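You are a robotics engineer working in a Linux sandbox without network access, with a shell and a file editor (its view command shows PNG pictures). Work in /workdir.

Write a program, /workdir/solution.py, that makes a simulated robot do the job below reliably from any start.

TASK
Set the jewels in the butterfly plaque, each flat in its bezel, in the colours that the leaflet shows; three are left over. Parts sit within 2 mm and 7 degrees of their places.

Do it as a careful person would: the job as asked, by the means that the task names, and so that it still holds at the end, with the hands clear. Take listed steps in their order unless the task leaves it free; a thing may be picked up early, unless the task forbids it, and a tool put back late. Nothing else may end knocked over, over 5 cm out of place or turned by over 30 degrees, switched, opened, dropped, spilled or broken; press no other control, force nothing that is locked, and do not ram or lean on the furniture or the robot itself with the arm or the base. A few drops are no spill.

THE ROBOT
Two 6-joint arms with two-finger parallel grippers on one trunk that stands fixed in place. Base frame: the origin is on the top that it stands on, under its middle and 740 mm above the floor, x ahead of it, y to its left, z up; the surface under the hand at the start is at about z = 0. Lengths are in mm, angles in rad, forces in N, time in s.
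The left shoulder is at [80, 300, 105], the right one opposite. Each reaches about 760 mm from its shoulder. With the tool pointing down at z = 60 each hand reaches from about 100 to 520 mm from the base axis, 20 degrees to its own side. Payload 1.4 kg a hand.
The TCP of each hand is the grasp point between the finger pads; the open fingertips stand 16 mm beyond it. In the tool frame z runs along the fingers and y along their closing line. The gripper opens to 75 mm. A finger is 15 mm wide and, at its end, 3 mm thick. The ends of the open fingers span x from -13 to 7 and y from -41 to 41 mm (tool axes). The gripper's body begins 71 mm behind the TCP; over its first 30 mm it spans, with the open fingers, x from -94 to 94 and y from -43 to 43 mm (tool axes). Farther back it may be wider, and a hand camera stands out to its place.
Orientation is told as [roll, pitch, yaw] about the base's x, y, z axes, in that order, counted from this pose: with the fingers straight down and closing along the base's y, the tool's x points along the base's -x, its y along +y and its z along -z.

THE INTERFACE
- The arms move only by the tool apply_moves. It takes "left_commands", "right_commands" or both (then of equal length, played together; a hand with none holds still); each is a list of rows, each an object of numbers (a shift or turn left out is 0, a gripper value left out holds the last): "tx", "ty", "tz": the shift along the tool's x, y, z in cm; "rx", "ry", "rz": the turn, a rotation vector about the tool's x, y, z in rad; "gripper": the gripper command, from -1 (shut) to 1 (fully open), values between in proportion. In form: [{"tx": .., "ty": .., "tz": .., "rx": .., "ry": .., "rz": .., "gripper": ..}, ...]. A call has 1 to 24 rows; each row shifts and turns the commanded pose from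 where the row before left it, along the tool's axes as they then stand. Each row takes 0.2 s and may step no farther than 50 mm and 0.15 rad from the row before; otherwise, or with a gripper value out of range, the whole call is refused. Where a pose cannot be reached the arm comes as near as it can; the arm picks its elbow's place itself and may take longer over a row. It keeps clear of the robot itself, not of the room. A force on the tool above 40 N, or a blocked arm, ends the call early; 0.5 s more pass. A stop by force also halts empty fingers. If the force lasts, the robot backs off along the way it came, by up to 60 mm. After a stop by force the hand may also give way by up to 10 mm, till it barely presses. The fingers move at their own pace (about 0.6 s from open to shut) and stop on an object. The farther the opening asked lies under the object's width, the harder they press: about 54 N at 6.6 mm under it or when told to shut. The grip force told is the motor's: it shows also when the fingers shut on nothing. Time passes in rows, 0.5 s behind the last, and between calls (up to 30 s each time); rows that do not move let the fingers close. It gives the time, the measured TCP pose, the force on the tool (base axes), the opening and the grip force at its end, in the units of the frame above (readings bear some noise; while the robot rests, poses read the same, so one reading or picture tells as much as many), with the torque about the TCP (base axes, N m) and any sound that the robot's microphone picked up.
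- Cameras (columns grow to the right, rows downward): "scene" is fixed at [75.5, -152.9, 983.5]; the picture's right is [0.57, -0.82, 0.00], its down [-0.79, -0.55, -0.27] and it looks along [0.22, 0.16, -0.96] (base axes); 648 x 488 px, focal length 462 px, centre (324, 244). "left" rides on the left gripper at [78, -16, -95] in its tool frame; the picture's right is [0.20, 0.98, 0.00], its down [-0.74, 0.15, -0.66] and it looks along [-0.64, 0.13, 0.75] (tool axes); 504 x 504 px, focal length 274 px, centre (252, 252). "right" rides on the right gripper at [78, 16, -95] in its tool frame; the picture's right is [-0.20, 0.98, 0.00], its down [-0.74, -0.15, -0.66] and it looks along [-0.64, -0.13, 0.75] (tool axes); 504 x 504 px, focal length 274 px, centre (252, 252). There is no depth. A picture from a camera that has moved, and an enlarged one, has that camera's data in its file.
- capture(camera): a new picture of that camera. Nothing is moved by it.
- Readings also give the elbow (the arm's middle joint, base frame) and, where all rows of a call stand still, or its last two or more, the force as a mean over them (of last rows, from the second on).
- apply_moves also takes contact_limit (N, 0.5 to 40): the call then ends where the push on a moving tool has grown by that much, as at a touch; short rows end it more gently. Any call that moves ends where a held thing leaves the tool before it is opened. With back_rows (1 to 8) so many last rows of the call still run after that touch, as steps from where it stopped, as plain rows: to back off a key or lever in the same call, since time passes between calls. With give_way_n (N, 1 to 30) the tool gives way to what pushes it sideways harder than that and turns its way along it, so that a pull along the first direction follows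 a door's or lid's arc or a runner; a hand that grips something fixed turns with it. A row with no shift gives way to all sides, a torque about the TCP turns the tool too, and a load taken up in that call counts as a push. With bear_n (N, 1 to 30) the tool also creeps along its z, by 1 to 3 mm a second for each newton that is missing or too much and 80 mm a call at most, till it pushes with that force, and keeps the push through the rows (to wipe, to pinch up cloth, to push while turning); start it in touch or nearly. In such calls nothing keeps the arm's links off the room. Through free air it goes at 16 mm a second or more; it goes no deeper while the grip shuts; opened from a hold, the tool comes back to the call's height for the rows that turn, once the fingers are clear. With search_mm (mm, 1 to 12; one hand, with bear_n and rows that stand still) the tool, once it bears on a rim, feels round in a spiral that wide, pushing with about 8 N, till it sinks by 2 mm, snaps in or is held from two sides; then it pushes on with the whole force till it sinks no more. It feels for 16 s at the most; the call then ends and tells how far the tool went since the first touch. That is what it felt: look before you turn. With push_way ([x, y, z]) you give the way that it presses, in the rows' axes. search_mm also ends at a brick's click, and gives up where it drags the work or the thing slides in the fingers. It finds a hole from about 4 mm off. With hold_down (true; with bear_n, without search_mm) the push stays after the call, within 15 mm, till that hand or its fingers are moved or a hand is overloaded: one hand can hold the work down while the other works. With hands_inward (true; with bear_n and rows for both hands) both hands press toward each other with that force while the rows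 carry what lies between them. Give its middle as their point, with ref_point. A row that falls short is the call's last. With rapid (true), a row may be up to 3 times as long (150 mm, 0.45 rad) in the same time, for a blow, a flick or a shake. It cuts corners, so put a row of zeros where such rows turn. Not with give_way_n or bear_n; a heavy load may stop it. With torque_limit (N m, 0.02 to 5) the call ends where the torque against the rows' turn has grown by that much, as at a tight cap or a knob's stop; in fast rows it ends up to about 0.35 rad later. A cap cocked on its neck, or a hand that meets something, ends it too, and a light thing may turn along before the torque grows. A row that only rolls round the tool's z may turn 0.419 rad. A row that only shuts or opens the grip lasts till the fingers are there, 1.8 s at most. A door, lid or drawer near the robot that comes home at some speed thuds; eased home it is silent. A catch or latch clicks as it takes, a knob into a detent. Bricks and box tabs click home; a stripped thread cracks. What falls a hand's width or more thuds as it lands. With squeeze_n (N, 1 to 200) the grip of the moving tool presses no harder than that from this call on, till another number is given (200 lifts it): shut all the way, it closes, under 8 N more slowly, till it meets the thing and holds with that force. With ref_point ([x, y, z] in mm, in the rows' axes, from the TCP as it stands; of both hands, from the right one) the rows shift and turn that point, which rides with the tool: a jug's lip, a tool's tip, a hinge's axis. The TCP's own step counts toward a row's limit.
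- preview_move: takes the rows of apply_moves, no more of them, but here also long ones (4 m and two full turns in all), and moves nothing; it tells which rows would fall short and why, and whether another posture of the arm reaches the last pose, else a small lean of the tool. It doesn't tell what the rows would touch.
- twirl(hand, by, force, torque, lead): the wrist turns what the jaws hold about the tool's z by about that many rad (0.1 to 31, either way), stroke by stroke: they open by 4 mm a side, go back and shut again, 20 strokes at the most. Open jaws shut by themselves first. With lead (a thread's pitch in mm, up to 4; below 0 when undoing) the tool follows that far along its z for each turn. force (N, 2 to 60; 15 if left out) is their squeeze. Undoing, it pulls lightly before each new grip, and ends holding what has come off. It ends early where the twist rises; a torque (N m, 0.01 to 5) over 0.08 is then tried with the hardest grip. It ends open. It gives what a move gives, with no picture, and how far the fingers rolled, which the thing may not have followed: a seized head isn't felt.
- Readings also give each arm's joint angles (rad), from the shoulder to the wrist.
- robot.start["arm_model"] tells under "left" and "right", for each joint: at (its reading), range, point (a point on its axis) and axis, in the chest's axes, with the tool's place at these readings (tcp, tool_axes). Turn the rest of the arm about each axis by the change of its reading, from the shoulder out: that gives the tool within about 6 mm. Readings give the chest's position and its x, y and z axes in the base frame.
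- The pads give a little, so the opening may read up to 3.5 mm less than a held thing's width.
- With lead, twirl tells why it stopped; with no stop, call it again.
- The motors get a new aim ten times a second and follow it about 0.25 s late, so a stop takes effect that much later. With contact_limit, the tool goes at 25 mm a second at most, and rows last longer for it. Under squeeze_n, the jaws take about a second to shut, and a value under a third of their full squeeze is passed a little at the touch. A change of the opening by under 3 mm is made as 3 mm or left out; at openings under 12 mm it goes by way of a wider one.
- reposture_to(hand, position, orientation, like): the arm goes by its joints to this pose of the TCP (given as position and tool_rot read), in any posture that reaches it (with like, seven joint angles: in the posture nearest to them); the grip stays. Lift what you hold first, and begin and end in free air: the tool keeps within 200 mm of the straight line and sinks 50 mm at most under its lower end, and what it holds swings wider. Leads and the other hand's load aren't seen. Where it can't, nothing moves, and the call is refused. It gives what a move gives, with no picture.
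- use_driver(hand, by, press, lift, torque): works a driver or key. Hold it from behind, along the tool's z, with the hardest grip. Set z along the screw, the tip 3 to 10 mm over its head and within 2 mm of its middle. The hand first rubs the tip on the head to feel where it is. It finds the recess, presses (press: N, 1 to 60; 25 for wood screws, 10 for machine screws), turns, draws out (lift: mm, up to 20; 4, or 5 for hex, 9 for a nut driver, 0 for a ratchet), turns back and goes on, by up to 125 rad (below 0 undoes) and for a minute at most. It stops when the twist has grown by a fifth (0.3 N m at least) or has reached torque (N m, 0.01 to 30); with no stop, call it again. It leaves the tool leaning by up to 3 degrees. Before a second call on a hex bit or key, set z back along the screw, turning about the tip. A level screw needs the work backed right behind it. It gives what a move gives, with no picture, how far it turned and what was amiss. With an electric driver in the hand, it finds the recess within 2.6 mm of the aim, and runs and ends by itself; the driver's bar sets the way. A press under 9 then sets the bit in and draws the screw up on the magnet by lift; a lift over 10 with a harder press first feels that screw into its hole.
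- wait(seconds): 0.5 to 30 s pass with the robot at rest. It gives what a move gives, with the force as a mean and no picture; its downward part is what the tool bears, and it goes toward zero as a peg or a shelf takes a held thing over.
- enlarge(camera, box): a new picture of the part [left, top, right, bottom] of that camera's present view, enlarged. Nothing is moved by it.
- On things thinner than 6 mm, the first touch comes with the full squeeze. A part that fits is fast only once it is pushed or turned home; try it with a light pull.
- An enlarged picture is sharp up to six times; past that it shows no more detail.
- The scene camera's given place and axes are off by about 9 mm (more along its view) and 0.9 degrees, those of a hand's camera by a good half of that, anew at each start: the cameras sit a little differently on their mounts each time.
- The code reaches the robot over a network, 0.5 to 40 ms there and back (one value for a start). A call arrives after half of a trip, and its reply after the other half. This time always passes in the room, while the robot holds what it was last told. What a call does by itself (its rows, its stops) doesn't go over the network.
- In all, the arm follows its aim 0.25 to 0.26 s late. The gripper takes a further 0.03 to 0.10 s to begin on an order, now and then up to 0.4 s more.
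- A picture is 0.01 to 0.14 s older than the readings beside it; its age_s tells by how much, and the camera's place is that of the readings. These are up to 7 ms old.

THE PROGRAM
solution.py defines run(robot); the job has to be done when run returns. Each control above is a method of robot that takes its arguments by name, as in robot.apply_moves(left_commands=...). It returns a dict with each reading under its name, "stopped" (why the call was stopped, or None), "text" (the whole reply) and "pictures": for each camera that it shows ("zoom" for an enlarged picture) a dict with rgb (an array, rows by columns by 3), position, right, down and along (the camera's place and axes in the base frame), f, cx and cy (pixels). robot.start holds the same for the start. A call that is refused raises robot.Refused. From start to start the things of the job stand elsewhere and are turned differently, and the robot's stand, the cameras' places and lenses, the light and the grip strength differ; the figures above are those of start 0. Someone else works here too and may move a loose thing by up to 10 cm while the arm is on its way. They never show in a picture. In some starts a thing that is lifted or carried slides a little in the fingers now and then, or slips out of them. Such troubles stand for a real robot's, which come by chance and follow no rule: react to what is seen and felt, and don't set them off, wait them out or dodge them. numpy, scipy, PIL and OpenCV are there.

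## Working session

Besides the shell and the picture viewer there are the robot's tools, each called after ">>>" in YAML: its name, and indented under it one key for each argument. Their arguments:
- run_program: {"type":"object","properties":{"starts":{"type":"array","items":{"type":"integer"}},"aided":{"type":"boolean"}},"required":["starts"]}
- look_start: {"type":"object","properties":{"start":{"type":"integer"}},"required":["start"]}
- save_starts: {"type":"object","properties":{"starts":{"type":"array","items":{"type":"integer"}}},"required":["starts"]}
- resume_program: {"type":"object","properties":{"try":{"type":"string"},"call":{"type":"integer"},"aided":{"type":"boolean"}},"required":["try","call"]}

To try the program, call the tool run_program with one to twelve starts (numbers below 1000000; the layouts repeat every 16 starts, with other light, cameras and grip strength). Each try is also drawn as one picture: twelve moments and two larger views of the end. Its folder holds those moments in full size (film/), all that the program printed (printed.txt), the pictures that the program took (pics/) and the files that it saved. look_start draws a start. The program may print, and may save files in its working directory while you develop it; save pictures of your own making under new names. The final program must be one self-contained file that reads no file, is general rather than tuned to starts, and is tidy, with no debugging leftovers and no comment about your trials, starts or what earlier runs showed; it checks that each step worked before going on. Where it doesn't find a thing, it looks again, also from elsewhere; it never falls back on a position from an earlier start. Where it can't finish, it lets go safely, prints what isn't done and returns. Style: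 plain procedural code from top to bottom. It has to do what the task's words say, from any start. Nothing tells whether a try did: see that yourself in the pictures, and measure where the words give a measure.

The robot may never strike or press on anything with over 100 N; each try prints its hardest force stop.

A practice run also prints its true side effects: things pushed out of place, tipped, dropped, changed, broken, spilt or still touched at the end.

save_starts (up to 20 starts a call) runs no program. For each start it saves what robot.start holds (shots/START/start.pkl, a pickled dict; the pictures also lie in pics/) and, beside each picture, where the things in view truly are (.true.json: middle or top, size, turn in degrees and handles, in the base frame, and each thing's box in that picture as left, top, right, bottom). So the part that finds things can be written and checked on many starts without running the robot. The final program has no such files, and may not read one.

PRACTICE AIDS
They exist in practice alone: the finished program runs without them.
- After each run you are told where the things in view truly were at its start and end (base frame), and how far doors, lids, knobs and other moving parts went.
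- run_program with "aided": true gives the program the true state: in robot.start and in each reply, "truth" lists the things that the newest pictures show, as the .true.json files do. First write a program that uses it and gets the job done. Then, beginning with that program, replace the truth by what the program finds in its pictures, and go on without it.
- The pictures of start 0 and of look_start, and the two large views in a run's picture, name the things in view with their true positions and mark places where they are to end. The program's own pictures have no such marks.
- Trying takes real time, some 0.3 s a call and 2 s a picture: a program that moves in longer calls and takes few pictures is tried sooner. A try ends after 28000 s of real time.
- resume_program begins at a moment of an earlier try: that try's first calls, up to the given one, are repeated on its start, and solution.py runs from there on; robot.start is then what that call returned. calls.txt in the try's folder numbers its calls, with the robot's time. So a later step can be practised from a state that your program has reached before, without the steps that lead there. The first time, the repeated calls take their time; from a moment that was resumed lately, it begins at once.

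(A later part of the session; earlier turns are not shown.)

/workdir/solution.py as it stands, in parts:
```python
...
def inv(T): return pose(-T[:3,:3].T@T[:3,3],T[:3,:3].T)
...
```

```bash
cd /workdir; mkdir -p src
cat > src/10_models.py <<'EOF'
"""Set the jewels in the butterfly plaque, in the colours and the order of the leaflet.

Lengths are in mm and angles in rad. Poses are 4 x 4 matrices. The world frame is the base
frame as the scene camera sees it, levelled on the plaque.
"""
from types import SimpleNamespace

import cv2
import numpy as np
from scipy import ndimage
from scipy.spatial.transform import Rotation


# ---------------------------------------------------------------- geometry

def rot_x(a):
    return np.array([[1, 0, 0], [0, np.cos(a), -np.sin(a)], [0, np.sin(a), np.cos(a)]])


def rot_y(a):
    return np.array([[np.cos(a), 0, np.sin(a)], [0, 1, 0], [-np.sin(a), 0, np.cos(a)]])


def rot_z(a):
    return np.array([[np.cos(a), -np.sin(a), 0], [np.sin(a), np.cos(a), 0], [0, 0, 1]])


def pose(position=(0, 0, 0), axes=np.eye(3)):
    T = np.eye(4)
    T[:3, :3], T[:3, 3] = axes, position
    return T


def flat_pose(x, y, z, yaw):
    return pose((x, y, z), rot_z(yaw))


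def inverse(T):
    return pose(-T[:3, :3].T @ T[:3, 3], T[:3, :3].T)


def from_vector(v):
    """Pose from a shift and a rotation vector."""
    return pose(v[:3], cv2.Rodrigues(np.array(v[3:6], float))[0])


def to_vector(T):
    return np.r_[T[:3, 3], Rotation.from_matrix(T[:3, :3]).as_rotvec()]


def carry(T, points):
    return np.asarray(points, float) @ T[:3, :3].T + T[:3, 3]


def raised(T, height):
    return pose((0, 0, height)) @ T


def yaw_of(T):
    return np.arctan2(T[1, 0] - T[0, 1], T[0, 0] + T[1, 1])


def tilt_of(T):
    return np.arccos(np.clip(T[2, 2], -1, 1))


def levelled(T, z):
    return flat_pose(T[0, 3], T[1, 3], z, yaw_of(T))


def apart(A, B):
    """Distance of two poses as seen from above."""
    return np.linalg.norm(A[:2, 3] - B[:2, 3])


def wrapped(angle, period=2 * np.pi):
    return (angle + period / 2) % period - period / 2


def unit(v):
    return v / (np.linalg.norm(v, axis=-1, keepdims=True) + 1e-12)


def at_height(outline, z):
    return np.c_[outline, np.full(len(outline), float(z))]


def points_along(line, step):
    """Evenly spaced points of a polyline, and its direction at each."""
    line = np.array(line, float)
    run_up = np.r_[0, np.cumsum(np.linalg.norm(np.diff(line, axis=0), axis=1))]
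    s = np.arange(step / 2, run_up[-1], step)
    before, after = (np.stack([np.interp(s + d, run_up, c) for c in line.T], -1) for d in (-0.05, 0.05))
    return (before + after) / 2, unit(after - before)


def ellipse(corners, a, b):
    t = np.arange(corners) * 2 * np.pi / corners
    return np.c_[a * np.cos(t), b * np.sin(t)]


def mirrored(half):
    """Closes the upper half of an outline with its mirror image."""
    half = np.array(half, float)
    return np.vstack([half, (half * [1, -1])[half[:, 1] > 0][::-1]])


def widened(outline, by):
    normal = unit((np.roll(outline, -1, 0) - outline)[:, ::-1] * [1, -1])
    before = np.roll(normal, 1, 0)
    return outline + by * (normal + before) / (1 + (normal * before).sum(1))[:, None]


# ---------------------------------------------------------------- the kit

JEWEL_HEIGHT = 15.3
JEWEL_RINGS = [(0, 1), (5, 1), (11, 1), (13.7, 0.82), (JEWEL_HEIGHT, 0.5)]  # height, scale; the foot is grey


def make_shape(name, outline, folds, grips, grip_x=0.0, crown_x=0.0):
    """A faceted jewel. grips lists (yaw of the hand, width) across pairs of parallel sides."""
    n, top = len(outline), len(JEWEL_RINGS) - 1
    corners = np.vstack([at_height((outline - [crown_x, 0]) * s + [crown_x, 0], z) for z, s in JEWEL_RINGS])
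    faces = [list(range(n))[::-1], list(range(top * n, top * n + n))]
    faces += [[k * n + i, k * n + (i + 1) % n, k * n + n + (i + 1) % n, k * n + n + i]
              for k in range(top) for i in range(n)]
    edges = {}
    for index, face in enumerate(faces):
        for a, b in zip(face, face[1:] + face[:1]):
            edges.setdefault((min(a, b), max(a, b)), []).append(index)
    a, b, c = (corners[[face[k] for face in faces]] for k in range(3))
    return SimpleNamespace(
        name=name, outline=outline, folds=folds, grip_x=grip_x, corners=corners, coloured=corners[n:],
        grips=[(np.radians(yaw), width) for yaw, width in grips], ends=corners[np.array(list(edges))],
        edge_faces=np.array(list(edges.values())), face_normals=unit(np.cross(b - a, c - b)), face_points=a)


SHAPES = {shape.name: shape for shape in [
    make_shape("round", ellipse(16, 10.5, 10.5), 16, [(11.25 + 22.5 * k, 20.6) for k in range(16)]),
    make_shape("hexagon", ellipse(6, 12.5, 12.5), 6, [(60 * k, 21.6) for k in range(6)]),
    make_shape("oval", ellipse(14, 16, 11), 2, [(0, 21.4), (180, 21.4)]),
    make_shape("square", mirrored([(9.5, 7.5), (7.5, 9.5), (-7.5, 9.5), (-9.5, 7.5)]), 4,
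               [(90 * k, 19) for k in range(4)]),
    make_shape("oblong", mirrored([(13.5, 5), (9.5, 9), (-9.5, 9), (-13.5, 5)]), 2,
               [(0, 18), (180, 18), (90, 27), (270, 27)]),
    make_shape("marquise", mirrored([(20.1, 0), (12.55, 6.05), (4.55, 8.5), (-4.55, 8.5), (-12.55, 6.05), (-20.1, 0)]),
               2, [(0, 17), (180, 17)]),
    make_shape("teardrop", mirrored([(25.6, 0), (14.7, 8.5), (2.3, 13.5), (-5.1, 13.5), (-11.4, 9.8), (-15, 3.55)]),
               1, [(0, 27), (180, 27)], grip_x=-1.0, crown_x=3.5)]}

HUES = {"red": 357, "orange": 22, "yellow": 45, "green": 135, "teal": 183, "blue": 222, "purple": 270, "pink": 333}

TRAY_FLOOR, TRAY_HALF = 4.0, np.array([145.0, 82.5])
PLAQUE_TOP, PLAQUE_HALF, BEZEL_HEIGHT = 20.0, np.array([135.0, 100.0]), 4.0

# The plaque's frame lies on its face, with y toward the head. Its bezels, in the order of the leaflet:
BEZELS = [("marquise", 0, -42, 90), ("oblong", 0, 8, 90), ("round", 0, 46, 90),
          ("hexagon", -100, 20, 165), ("hexagon", 100, 20, 15), ("round", -92, 66, 0), ("round", 92, 66, 0),
          ("teardrop", -53, 32, -32), ("teardrop", 53, 32, 212),
          ("square", -81, -62, 220), ("square", 81, -62, -40), ("oval", -44, -32, 220), ("oval", 44, -32, -40)]
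SEATS = [flat_pose(x, y, 0, np.radians(yaw)) for _, x, y, yaw in BEZELS]

# The lines printed on its right half; the left half mirrors them.
UPPER_WING = [(13.2, 23.0), (28.6, 54.9), (29.9, 57.0), (31.6, 58.8), (34.1, 60.5), (80.3, 89.3), (84.5, 91.0),
              (88.1, 91.4), (90.1, 91.2), (109.3, 87.6), (112.0, 86.5), (114.1, 85.1), (116.1, 83.0), (118.0, 80.1),
              (119.2, 76.8), (125.5, 25.3), (125.4, 21.8), (124.9, 19.4), (124.0, 17.1), (114.2, 2.3), (111.5, -0.7),
              (107.9, -2.9), (105.0, -3.6), (103.0, -3.8), (24.7, -2.1), (22.7, -1.7), (19.0, 0.0), (16.7, 1.8),
              (14.4, 4.5)]
LOWER_WING = [(17.1, -12.0), (19.7, -9.7), (21.4, -8.7), (24.2, -7.6), (27.3, -7.2), (65.7, -9.6), (68.6, -10.4),
              (72.1, -12.3), (100.0, -40.8), (101.3, -42.4), (102.5, -44.6), (103.3, -47.0), (103.8, -49.9),
              (102.6, -70.8), (101.4, -75.6), (99.4, -79.0), (96.5, -81.5), (94.3, -82.7), (91.1, -83.8),
              (70.0, -87.3), (65.5, -86.6), (61.1, -84.1), (27.3, -58.4), (25.5, -56.9), (23.8, -54.4),
              (23.0, -52.7), (14.1, -24.6), (13.6, -21.1), (13.9, -18.2), (15.4, -14.4), (17.1, -12.0)]
FEELER = [(3.5, 61.8), (4.6, 66.1), (6.6, 70.1), (8.8, 73.5), (11.7, 76.9), (15.7, 80.7), (19.5, 83.9), (24.4, 87.5)]
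BORDER = [(0, 94.2), (123.8, 94.2), (125.9, 93.8), (127.7, 92.6), (128.9, 90.8), (129.25, 88.8), (129.25, -88.9),
          (128.9, -90.9), (127.7, -92.7), (125.9, -93.9), (123.8, -94.3), (0, -94.3)]
LINE_POINTS, LINE_WAYS = (np.vstack(part) for part in zip(*[
    points_along(at_height(np.array(line) * [side, 1], 0), 2.0)
    for line in (UPPER_WING, LOWER_WING, FEELER, BORDER) for side in (1, -1)]))
RIM_POINTS = np.vstack([
    carry(seat, points_along(at_height(widened(SHAPES[bezel[0]].outline, 2.0), 2)[np.r_[:len(SHAPES[bezel[0]].outline), 0]], 5.0)[0])
    for bezel, seat in zip(BEZELS, SEATS)])

EOF
cat > src/20_pictures.py <<'EOF'

# ---------------------------------------------------------------- pictures

def given_camera(picture):
    axes = np.array([picture["right"], picture["down"], picture["along"]]).T
    return pose(picture["position"], Rotation.from_matrix(axes).as_matrix())


def project(picture, points):
    """Pixels of points that are given in the camera's frame."""
    depth = np.maximum(points[..., 2:], 1.0)
    return points[..., :2] / depth * picture["f"] + [picture["cx"] - 0.5, picture["cy"] - 0.5]


def on_level(picture, camera, pixels, z):
    """Where the rays through pixels meet the height z."""
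    flat = (np.asarray(pixels, float) - [picture["cx"] - 0.5, picture["cy"] - 0.5]) / picture["f"]
    rays = np.concatenate([flat, np.ones_like(flat[..., :1])], -1) @ camera[:3, :3].T
    return camera[:3, 3] + rays * (z - camera[2, 3]) / np.minimum(rays[..., 2:], -1e-3)


def in_picture(picture, pixels, border=0):
    rows, columns = picture["rgb"].shape[:2]
    return ((pixels >= border) & (pixels <= [columns - 1 - border, rows - 1 - border])).all(-1)


def sample(image, pixels):
    if image.ndim == 3:
        return np.stack([sample(channel, pixels) for channel in np.moveaxis(image, 2, 0)], -1)
    return ndimage.map_coordinates(image, [pixels[..., 1], pixels[..., 0]], order=1, mode="nearest")


def blurred(image, sigma):
    return cv2.GaussianBlur(image.astype(np.float32), (0, 0), sigma)


def disc(size):
    return cv2.getStructuringElement(cv2.MORPH_ELLIPSE, (int(size) | 1, int(size) | 1))


def paint_hull(mask, pixels, value=1):
    hull = cv2.convexHull(np.clip(pixels * 8, -1e5, 1e5).round().astype(np.int32))
    return cv2.fillConvexPoly(mask, hull, value, shift=3)


def take_picture(robot, camera, around=None, least=84):
    """The whole view of a camera, or the part of it that holds some pixels."""
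    if around is None:
        return robot.capture(camera=camera)["pictures"][camera]
    size = np.array(robot.start["pictures"][camera]["rgb"].shape[1::-1])
    low, high = np.min(around, 0), np.max(around, 0)
    half = size / 2 * np.clip(max((np.maximum(high - low, least) / size)), 1 / 6, 1)
    middle = np.clip((low + high) / 2, half, size - half)
    box = [int(round(v)) for v in (*(middle - half), *(middle + half))]
    return robot.enlarge(camera=camera, box=box)["pictures"]["zoom"]


def search_pose(score, spread, first=3000, rounds=(1, 0.45, 0.2, 0.1, 0.05)):
    """Random search, from coarse to fine, for the small motion with the best score(motions, coarseness)."""
    random, best = np.random.default_rng(0), np.zeros((1, 6))
    for coarseness in rounds:
        count = first if coarseness == rounds[0] else first // 3
        motions = best[random.integers(len(best), size=count)] + random.normal(size=(count, 6)) * spread * coarseness
        motions[:len(best)] = best
        best = motions[np.argsort(-score(motions, coarseness))[:25]]
    return from_vector(best[0])


def moved_points(motions, points):
    turns = Rotation.from_rotvec(motions[:, 3:]).as_matrix()
    return np.einsum("nij,pj->npi", turns, points, optimize=True) + motions[:, None, :3]


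def fit_pose(picture, X, points, pixels, normals, weights, tolerance, prior, spread):
    """Moves the pose X (in the camera's frame) till points of the thing fall on the lines found for them.

    Returns the pose, the remaining errors in pixels, and the information matrix in the thing's frame."""
    for _ in range(4):
        seen = carry(X, points)
        errors = ((project(picture, seen) - pixels) * normals).sum(1)
        slope = np.c_[normals, -(normals * seen[:, :2]).sum(1) / seen[:, 2]] * picture["f"] / seen[:, 2:] @ X[:3, :3]
        jacobian = np.c_[slope, np.cross(points, slope)]
        weighted = jacobian.T * weights / (1 + (errors / tolerance) ** 2) ** 2
        information = weighted @ jacobian + np.diag(spread ** -2.0)
        X = X @ from_vector(-np.linalg.solve(information, weighted @ errors + to_vector(inverse(prior) @ X) / spread ** 2))
    return X, errors, information

EOF
cat > src/30_plaque.py <<'EOF'

# ---------------------------------------------------------------- seeing the plaque

def blue_level(picture):
    """Gold rims and printed lines are dark in the blue channel."""
    return np.log(blurred(picture["rgb"][..., 2], 0.6) + 8)


def guess_plaque(picture, camera):
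    """Rough pose of the plaque, wherever it lies in a scene picture."""
    cell, half = 2.5, 70
    x, y = np.meshgrid(np.arange(-50, 650, cell), np.arange(-550, 700, cell))
    pixels = project(picture, carry(inverse(camera), np.stack([x, y, np.full_like(x, PLAQUE_TOP)], -1)))
    top = sample(blurred(picture["rgb"], 0.5), pixels) + 10
    brightness = np.log(top.mean(-1))
    pinkness = np.clip(np.log(top[..., 0] * top[..., 2] / top[..., 1] ** 2), -0.3, 0.3) * (brightness > np.median(brightness))
    lines = np.minimum(cv2.morphologyEx(np.log(top[..., 2]), cv2.MORPH_BLACKHAT, disc(5)), 0.4)
    views = [blurred(view, 1.0) for view in (brightness, pinkness, lines)]
    best = (-np.inf, None)
    for yaw in np.radians(np.arange(0, 360, 4)):
        def cells(points):
            return (np.array(points)[:, :2] @ rot_z(yaw)[:2, :2].T / cell + half).round().astype(np.int32)
        drawn = np.zeros((3, 2 * half + 1, 2 * half + 1), np.float32)
        cv2.fillPoly(drawn[0], [cells(PLAQUE_HALF * [(1, 1), (-1, 1), (-1, -1), (1, -1)])], 1)
        for side in (1, -1):
            cv2.fillPoly(drawn[1], [cells(np.array(UPPER_WING) * [side, 1])], 1)
            cv2.fillPoly(drawn[1], [cells(np.array(LOWER_WING) * [side, 1])], -1)
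        drawn[2][tuple(cells(LINE_POINTS).T[::-1])] = 0.5
        drawn[2][tuple(cells(RIM_POINTS).T[::-1])] = 2
        match = sum(cv2.matchTemplate(view, blurred(part, 1.0), cv2.TM_CCOEFF_NORMED) for view, part in zip(views, drawn))
        row, column = np.unravel_index(match.argmax(), match.shape)
        if match.max() > best[0]:
            best = (match.max(), flat_pose(x[0, column + half], y[row + half, 0], PLAQUE_TOP, yaw))
    return best[1]


def catch_plaque(picture, X, shift, turn):
    """Brings a pose of the plaque that is off by about shift and turn near to what the picture shows."""
    pivot = pose(on_level(picture, inverse(X), np.array(picture["rgb"].shape[1::-1]) * [0.5, 0.35], 0).clip(-100, 100))
    scale = picture["f"] / np.linalg.norm((X @ pivot)[:3, 3])
    rgb = blurred(picture["rgb"], 1.0)
    marks = (cv2.morphologyEx(blue_level(picture), cv2.MORPH_BLACKHAT, disc(8 * scale + 2)) > 0.25) & (rgb[..., 0] > 1.15 * rgb[..., 2])
    distance = cv2.distanceTransform((~marks).astype(np.uint8), cv2.DIST_L2, 3) / scale
    points = np.vstack([LINE_POINTS[::3], RIM_POINTS]) - pivot[:3, 3]

    def score(motions, coarseness):
        pixels = project(picture, carry(X @ pivot, moved_points(motions, points))).round().astype(int)
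        inside = in_picture(picture, pixels)
        gap = distance[pixels[..., 1] * inside, pixels[..., 0] * inside] / (1.5 + 0.7 * shift * coarseness)
        return (inside * np.maximum(0.55 - gap, -0.15)).sum(1)

    return X @ pivot @ search_pose(score, np.r_[shift, shift, shift, turn, turn, turn]) @ inverse(pivot)


def track_plaque(picture, X, tilt_spread=0.1, hidden=None):
    """Fits the printed lines. Returns the plaque's pose in the camera's frame and its covariance, or None."""
    level, prior = blue_level(picture), X
    for reach in (3.0, 2.0, 1.2, 0.8):
        seen = carry(X, LINE_POINTS)
        pixels = project(picture, seen)
        use = in_picture(picture, pixels, 4) & (seen[:, 2] > 30)
        if hidden is not None:
            use &= sample(hidden, pixels) == 0
        if use.sum() < 40:
            return None
        points, ways, pixels = LINE_POINTS[use], LINE_WAYS[use], pixels[use]
        normals = unit(project(picture, carry(X, points + ways)) - pixels)[:, ::-1] * [1, -1]
        across = project(picture, carry(X, points + ways[:, [1, 0, 2]] * [1, -1, 0])) - pixels
        width = np.maximum(1.1 * abs((across * normals).sum(1)), 2.0)[:, None]
        offsets = np.linspace(-1, 1, 49) * (reach + 0.6) * width
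        left, inner_left, inner_right, right = (
            sample(level, pixels[:, None] + normals[:, None] * (offsets + k * width)[..., None]) for k in (-1, -0.2, 0.2, 1))
        line, beside = (inner_left + inner_right) / 2, np.minimum(left, right)
        peak = np.where(abs(offsets) <= reach * width, beside - line, -1).argmax(1)[:, None]
        line_peak, beside_peak, offset_peak = (np.take_along_axis(a, peak, 1) for a in (line, beside, offsets))
        ink = np.maximum((np.exp(line_peak) + np.exp(beside_peak)) / 2 - np.exp(line), 0) * (abs(offsets - offset_peak) < width)
        found = (beside_peak - line_peak)[:, 0] > 0.1
        pixels = pixels + normals * ((ink * offsets).sum(1) / (ink.sum(1) + 1e-9))[:, None]
        X, errors, information = fit_pose(picture, X, points, pixels, normals, found * 2.0, reach * np.median(width) / 2.5,
                                          prior, np.r_[50, 50, 50, tilt_spread, tilt_spread, 0.3])
    matched = found & (abs(errors) < 0.3 * width[:, 0])
    if matched.sum() < max(40, 0.4 * len(matched)):
        return None
    return SimpleNamespace(X=X, covariance=np.linalg.inv(information), share=matched.mean(), count=matched.sum())

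EOF
cat > build.sh <<'EOF'
#!/bin/bash
cd /workdir
cat src/*.py > lib.py
if [ -n "$1" ]; then cat lib.py dev/rec.py "$@" > solution.py; else cp lib.py solution.py; fi
python3 -m py_compile solution.py
EOF
chmod +x build.sh; cat src/*.py > lib.py
cat > dev/t1.py <<'EOF'
import sys,pickle,json,time; sys.path.insert(0,'/workdir')
from lib import *
np.set_printoptions(suppress=True,linewidth=170)
for s in range(16):
    d=pickle.load(open(f'shots/{s}/start.pkl','rb'));p=d['pictures']['scene'];C=given_camera(p)
    T=[t for t in json.load(open(f'shots/{s}/pics/000_scene.true.json'))['things'] if 'plaque' in t['name']][0]
    t=time.time();P=guess_plaque(p,C);t1=time.time()-t
    r=track_plaque(p,catch_plaque(p,inverse(C)@P,4,0.02),0.02)
    print(s,(P[:2,3]-T['centre'][:2]).round(),round(np.degrees(wrapped(yaw_of(P)-np.radians(T['yaw'])))),round(t1,1),r and ((C@r.X)[:3,3]-T['centre']).round(1),r and round(r.share,2))
EOF
python3 dev/t1.py
```

```text
0 [ 1. 10.] 1 0.5 None None
1 [ 6. -6.] -1 0.5 [ 9.7 -5.6 -3. ] 0.94
2 [-12.  -8.] -1 0.5 [-12.   -6.7   1.5] 0.63
3 [5. 4.] 0 0.5 [ 2.3  4.7 16.8] 0.94
4 [ 6. -2.] 2 0.6 [ 5.6 -2.5 14.5] 0.89
5 [-10.  18.] 2 0.5 [-9.4 18.8  3. ] 0.61
6 [-2.  0.] 1 0.5 [ 0.6 -0.1  0.6] 0.52
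7 [-6. 12.] -2 0.5 [-3.4 13.2 -5.5] 0.69
8 [6. 4.] 2 0.5 [7.9 4.7 3.9] 0.53
9 [-9.  4.] -1 0.5 [-11.7   3.   16.3] 0.59
10 [16.  8.] 1 0.5 [14.6  9.6  9.6] 0.92
11 [5. 4.] -3 0.5 None None
12 [ 6. -2.] -1 0.6 None None
13 [  6. -14.] -2 0.5 [  5.8 -13.6  10.9] 0.77
14 [-10.   4.] 0 0.5 [-7.  1. -3.] 0.92
15 [-20. -14.] 0 0.6 None None
```

```bash
cd /workdir && ls -la . src dev runs tmp | head -120 && cat build.sh
```

```text
.:
total 72
drwxr-xr-x  9 agent agent  4096 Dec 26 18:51 .
drwxr-xr-x 22 root  root   4096 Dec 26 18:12 ..
-rwxr-xr-x  1 agent agent   174 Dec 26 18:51 build.sh
drwxr-xr-x  2 agent agent  4096 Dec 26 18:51 dev
-rw-r--r--  1 agent agent 17121 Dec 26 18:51 lib.py
drwxr-xr-x  2 agent agent  4096 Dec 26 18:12 pics
drwxr-xr-x  6 agent agent  4096 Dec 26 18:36 runs
drwxr-xr-x 18 agent agent  4096 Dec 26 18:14 shots
-rw-r--r--  1 agent agent  7644 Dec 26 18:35 solution.py
drwxr-xr-x  2 agent agent  4096 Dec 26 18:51 src
drwxr-xr-x  3 agent agent  4096 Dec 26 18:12 start0
drwxr-xr-x  2 agent agent  4096 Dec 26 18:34 tmp

dev:
total 108
drwxr-xr-x 2 agent agent 4096 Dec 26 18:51 .
drwxr-xr-x 9 agent agent 4096 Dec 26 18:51 ..
-rw-r--r-- 1 agent agent 4758 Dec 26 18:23 base.py
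-rw-r--r-- 1 agent agent 1371 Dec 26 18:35 cal3.py
-rw-r--r-- 1 agent agent  812 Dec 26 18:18 e1.py
-rw-r--r-- 1 agent agent 1470 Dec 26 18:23 e2.py
-rw-r--r-- 1 agent agent 1515 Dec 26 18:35 e3.py
-rw-r--r-- 1 agent agent 1511 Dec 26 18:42 jw.py
-rw-r--r-- 1 agent agent 1296 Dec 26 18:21 k1.py
-rw-r--r-- 1 agent agent  944 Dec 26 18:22 k2.py
-rw-r--r-- 1 agent agent  820 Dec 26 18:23 k3.py
-rw-r--r-- 1 agent agent 1019 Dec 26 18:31 k4.py
-rw-r--r-- 1 agent agent 2010 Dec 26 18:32 m1.py
-rw-r--r-- 1 agent agent 2012 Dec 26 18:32 m2.py
-rw-r--r-- 1 agent agent  810 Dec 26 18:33 m3.py
-rw-r--r-- 1 agent agent 2006 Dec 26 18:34 m4.py
-rw-r--r-- 1 agent agent  708 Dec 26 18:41 m5.py
-rw-r--r-- 1 agent agent 3913 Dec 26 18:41 m6.py
-rw-r--r-- 1 agent agent 4181 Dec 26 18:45 m7.py
-rw-r--r-- 1 agent agent  585 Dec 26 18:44 m8.py
-rw-r--r-- 1 agent agent 1949 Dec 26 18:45 m9.py
-rw-r--r-- 1 agent agent 4639 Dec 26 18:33 plq.py
-rw-r--r-- 1 agent agent  656 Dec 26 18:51 t1.py
-rw-r--r-- 1 agent agent 1400 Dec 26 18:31 vis.py

runs:
total 24
drwxr-xr-x 6 agent agent 4096 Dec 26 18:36 .
drwxr-xr-x 9 agent agent 4096 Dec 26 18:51 ..
drwxr-xr-x 4 agent agent 4096 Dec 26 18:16 002_start3
drwxr-xr-x 4 agent agent 4096 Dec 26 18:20 003_start3
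drwxr-xr-x 4 agent agent 4096 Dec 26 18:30 004_start3
drwxr-xr-x 4 agent agent 4096 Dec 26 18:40 005_start3

src:
total 28
drwxr-xr-x 2 agent agent 4096 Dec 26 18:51 .
drwxr-xr-x 9 agent agent 4096 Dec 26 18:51 ..
-rw-r--r-- 1 agent agent 7856 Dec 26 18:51 10_models.py
-rw-r--r-- 1 agent agent 4023 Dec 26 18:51 20_pictures.py
-rw-r--r-- 1 agent agent 5242 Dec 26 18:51 30_plaque.py

tmp:
total 129404
drwxr-xr-x 2 agent agent     4096 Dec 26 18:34 .
drwxr-xr-x 9 agent agent     4096 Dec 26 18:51 ..
-rw-r--r-- 1 agent agent      256 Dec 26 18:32 Xscene.npy
-rw-r--r-- 1 agent agent  1593919 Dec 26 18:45 a.png
-rw-r--r-- 1 agent agent   700207 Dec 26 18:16 b.png
-rw-r--r-- 1 agent agent     1814 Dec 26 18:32 lines.pkl
-rw-r--r-- 1 agent agent 38341352 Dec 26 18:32 rect.npy
-rw-r--r-- 1 agent agent  1950291 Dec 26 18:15 scenes0.png
-rw-r--r-- 1 agent agent  1923595 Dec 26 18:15 scenes1.png
-rw-r--r-- 1 agent agent  1974356 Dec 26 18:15 scenes2.png
-rw-r--r-- 1 agent agent  1969268 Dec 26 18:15 scenes3.png
-rw-r--r-- 1 agent agent 84024854 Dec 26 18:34 views3.pkl
#!/bin/bash
cd /workdir
cat src/*.py > lib.py
if [ -n "$1" ]; then cat lib.py dev/rec.py "$@" > solution.py; else cp lib.py solution.py; fi
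python3 -m py_compile solution.py
```

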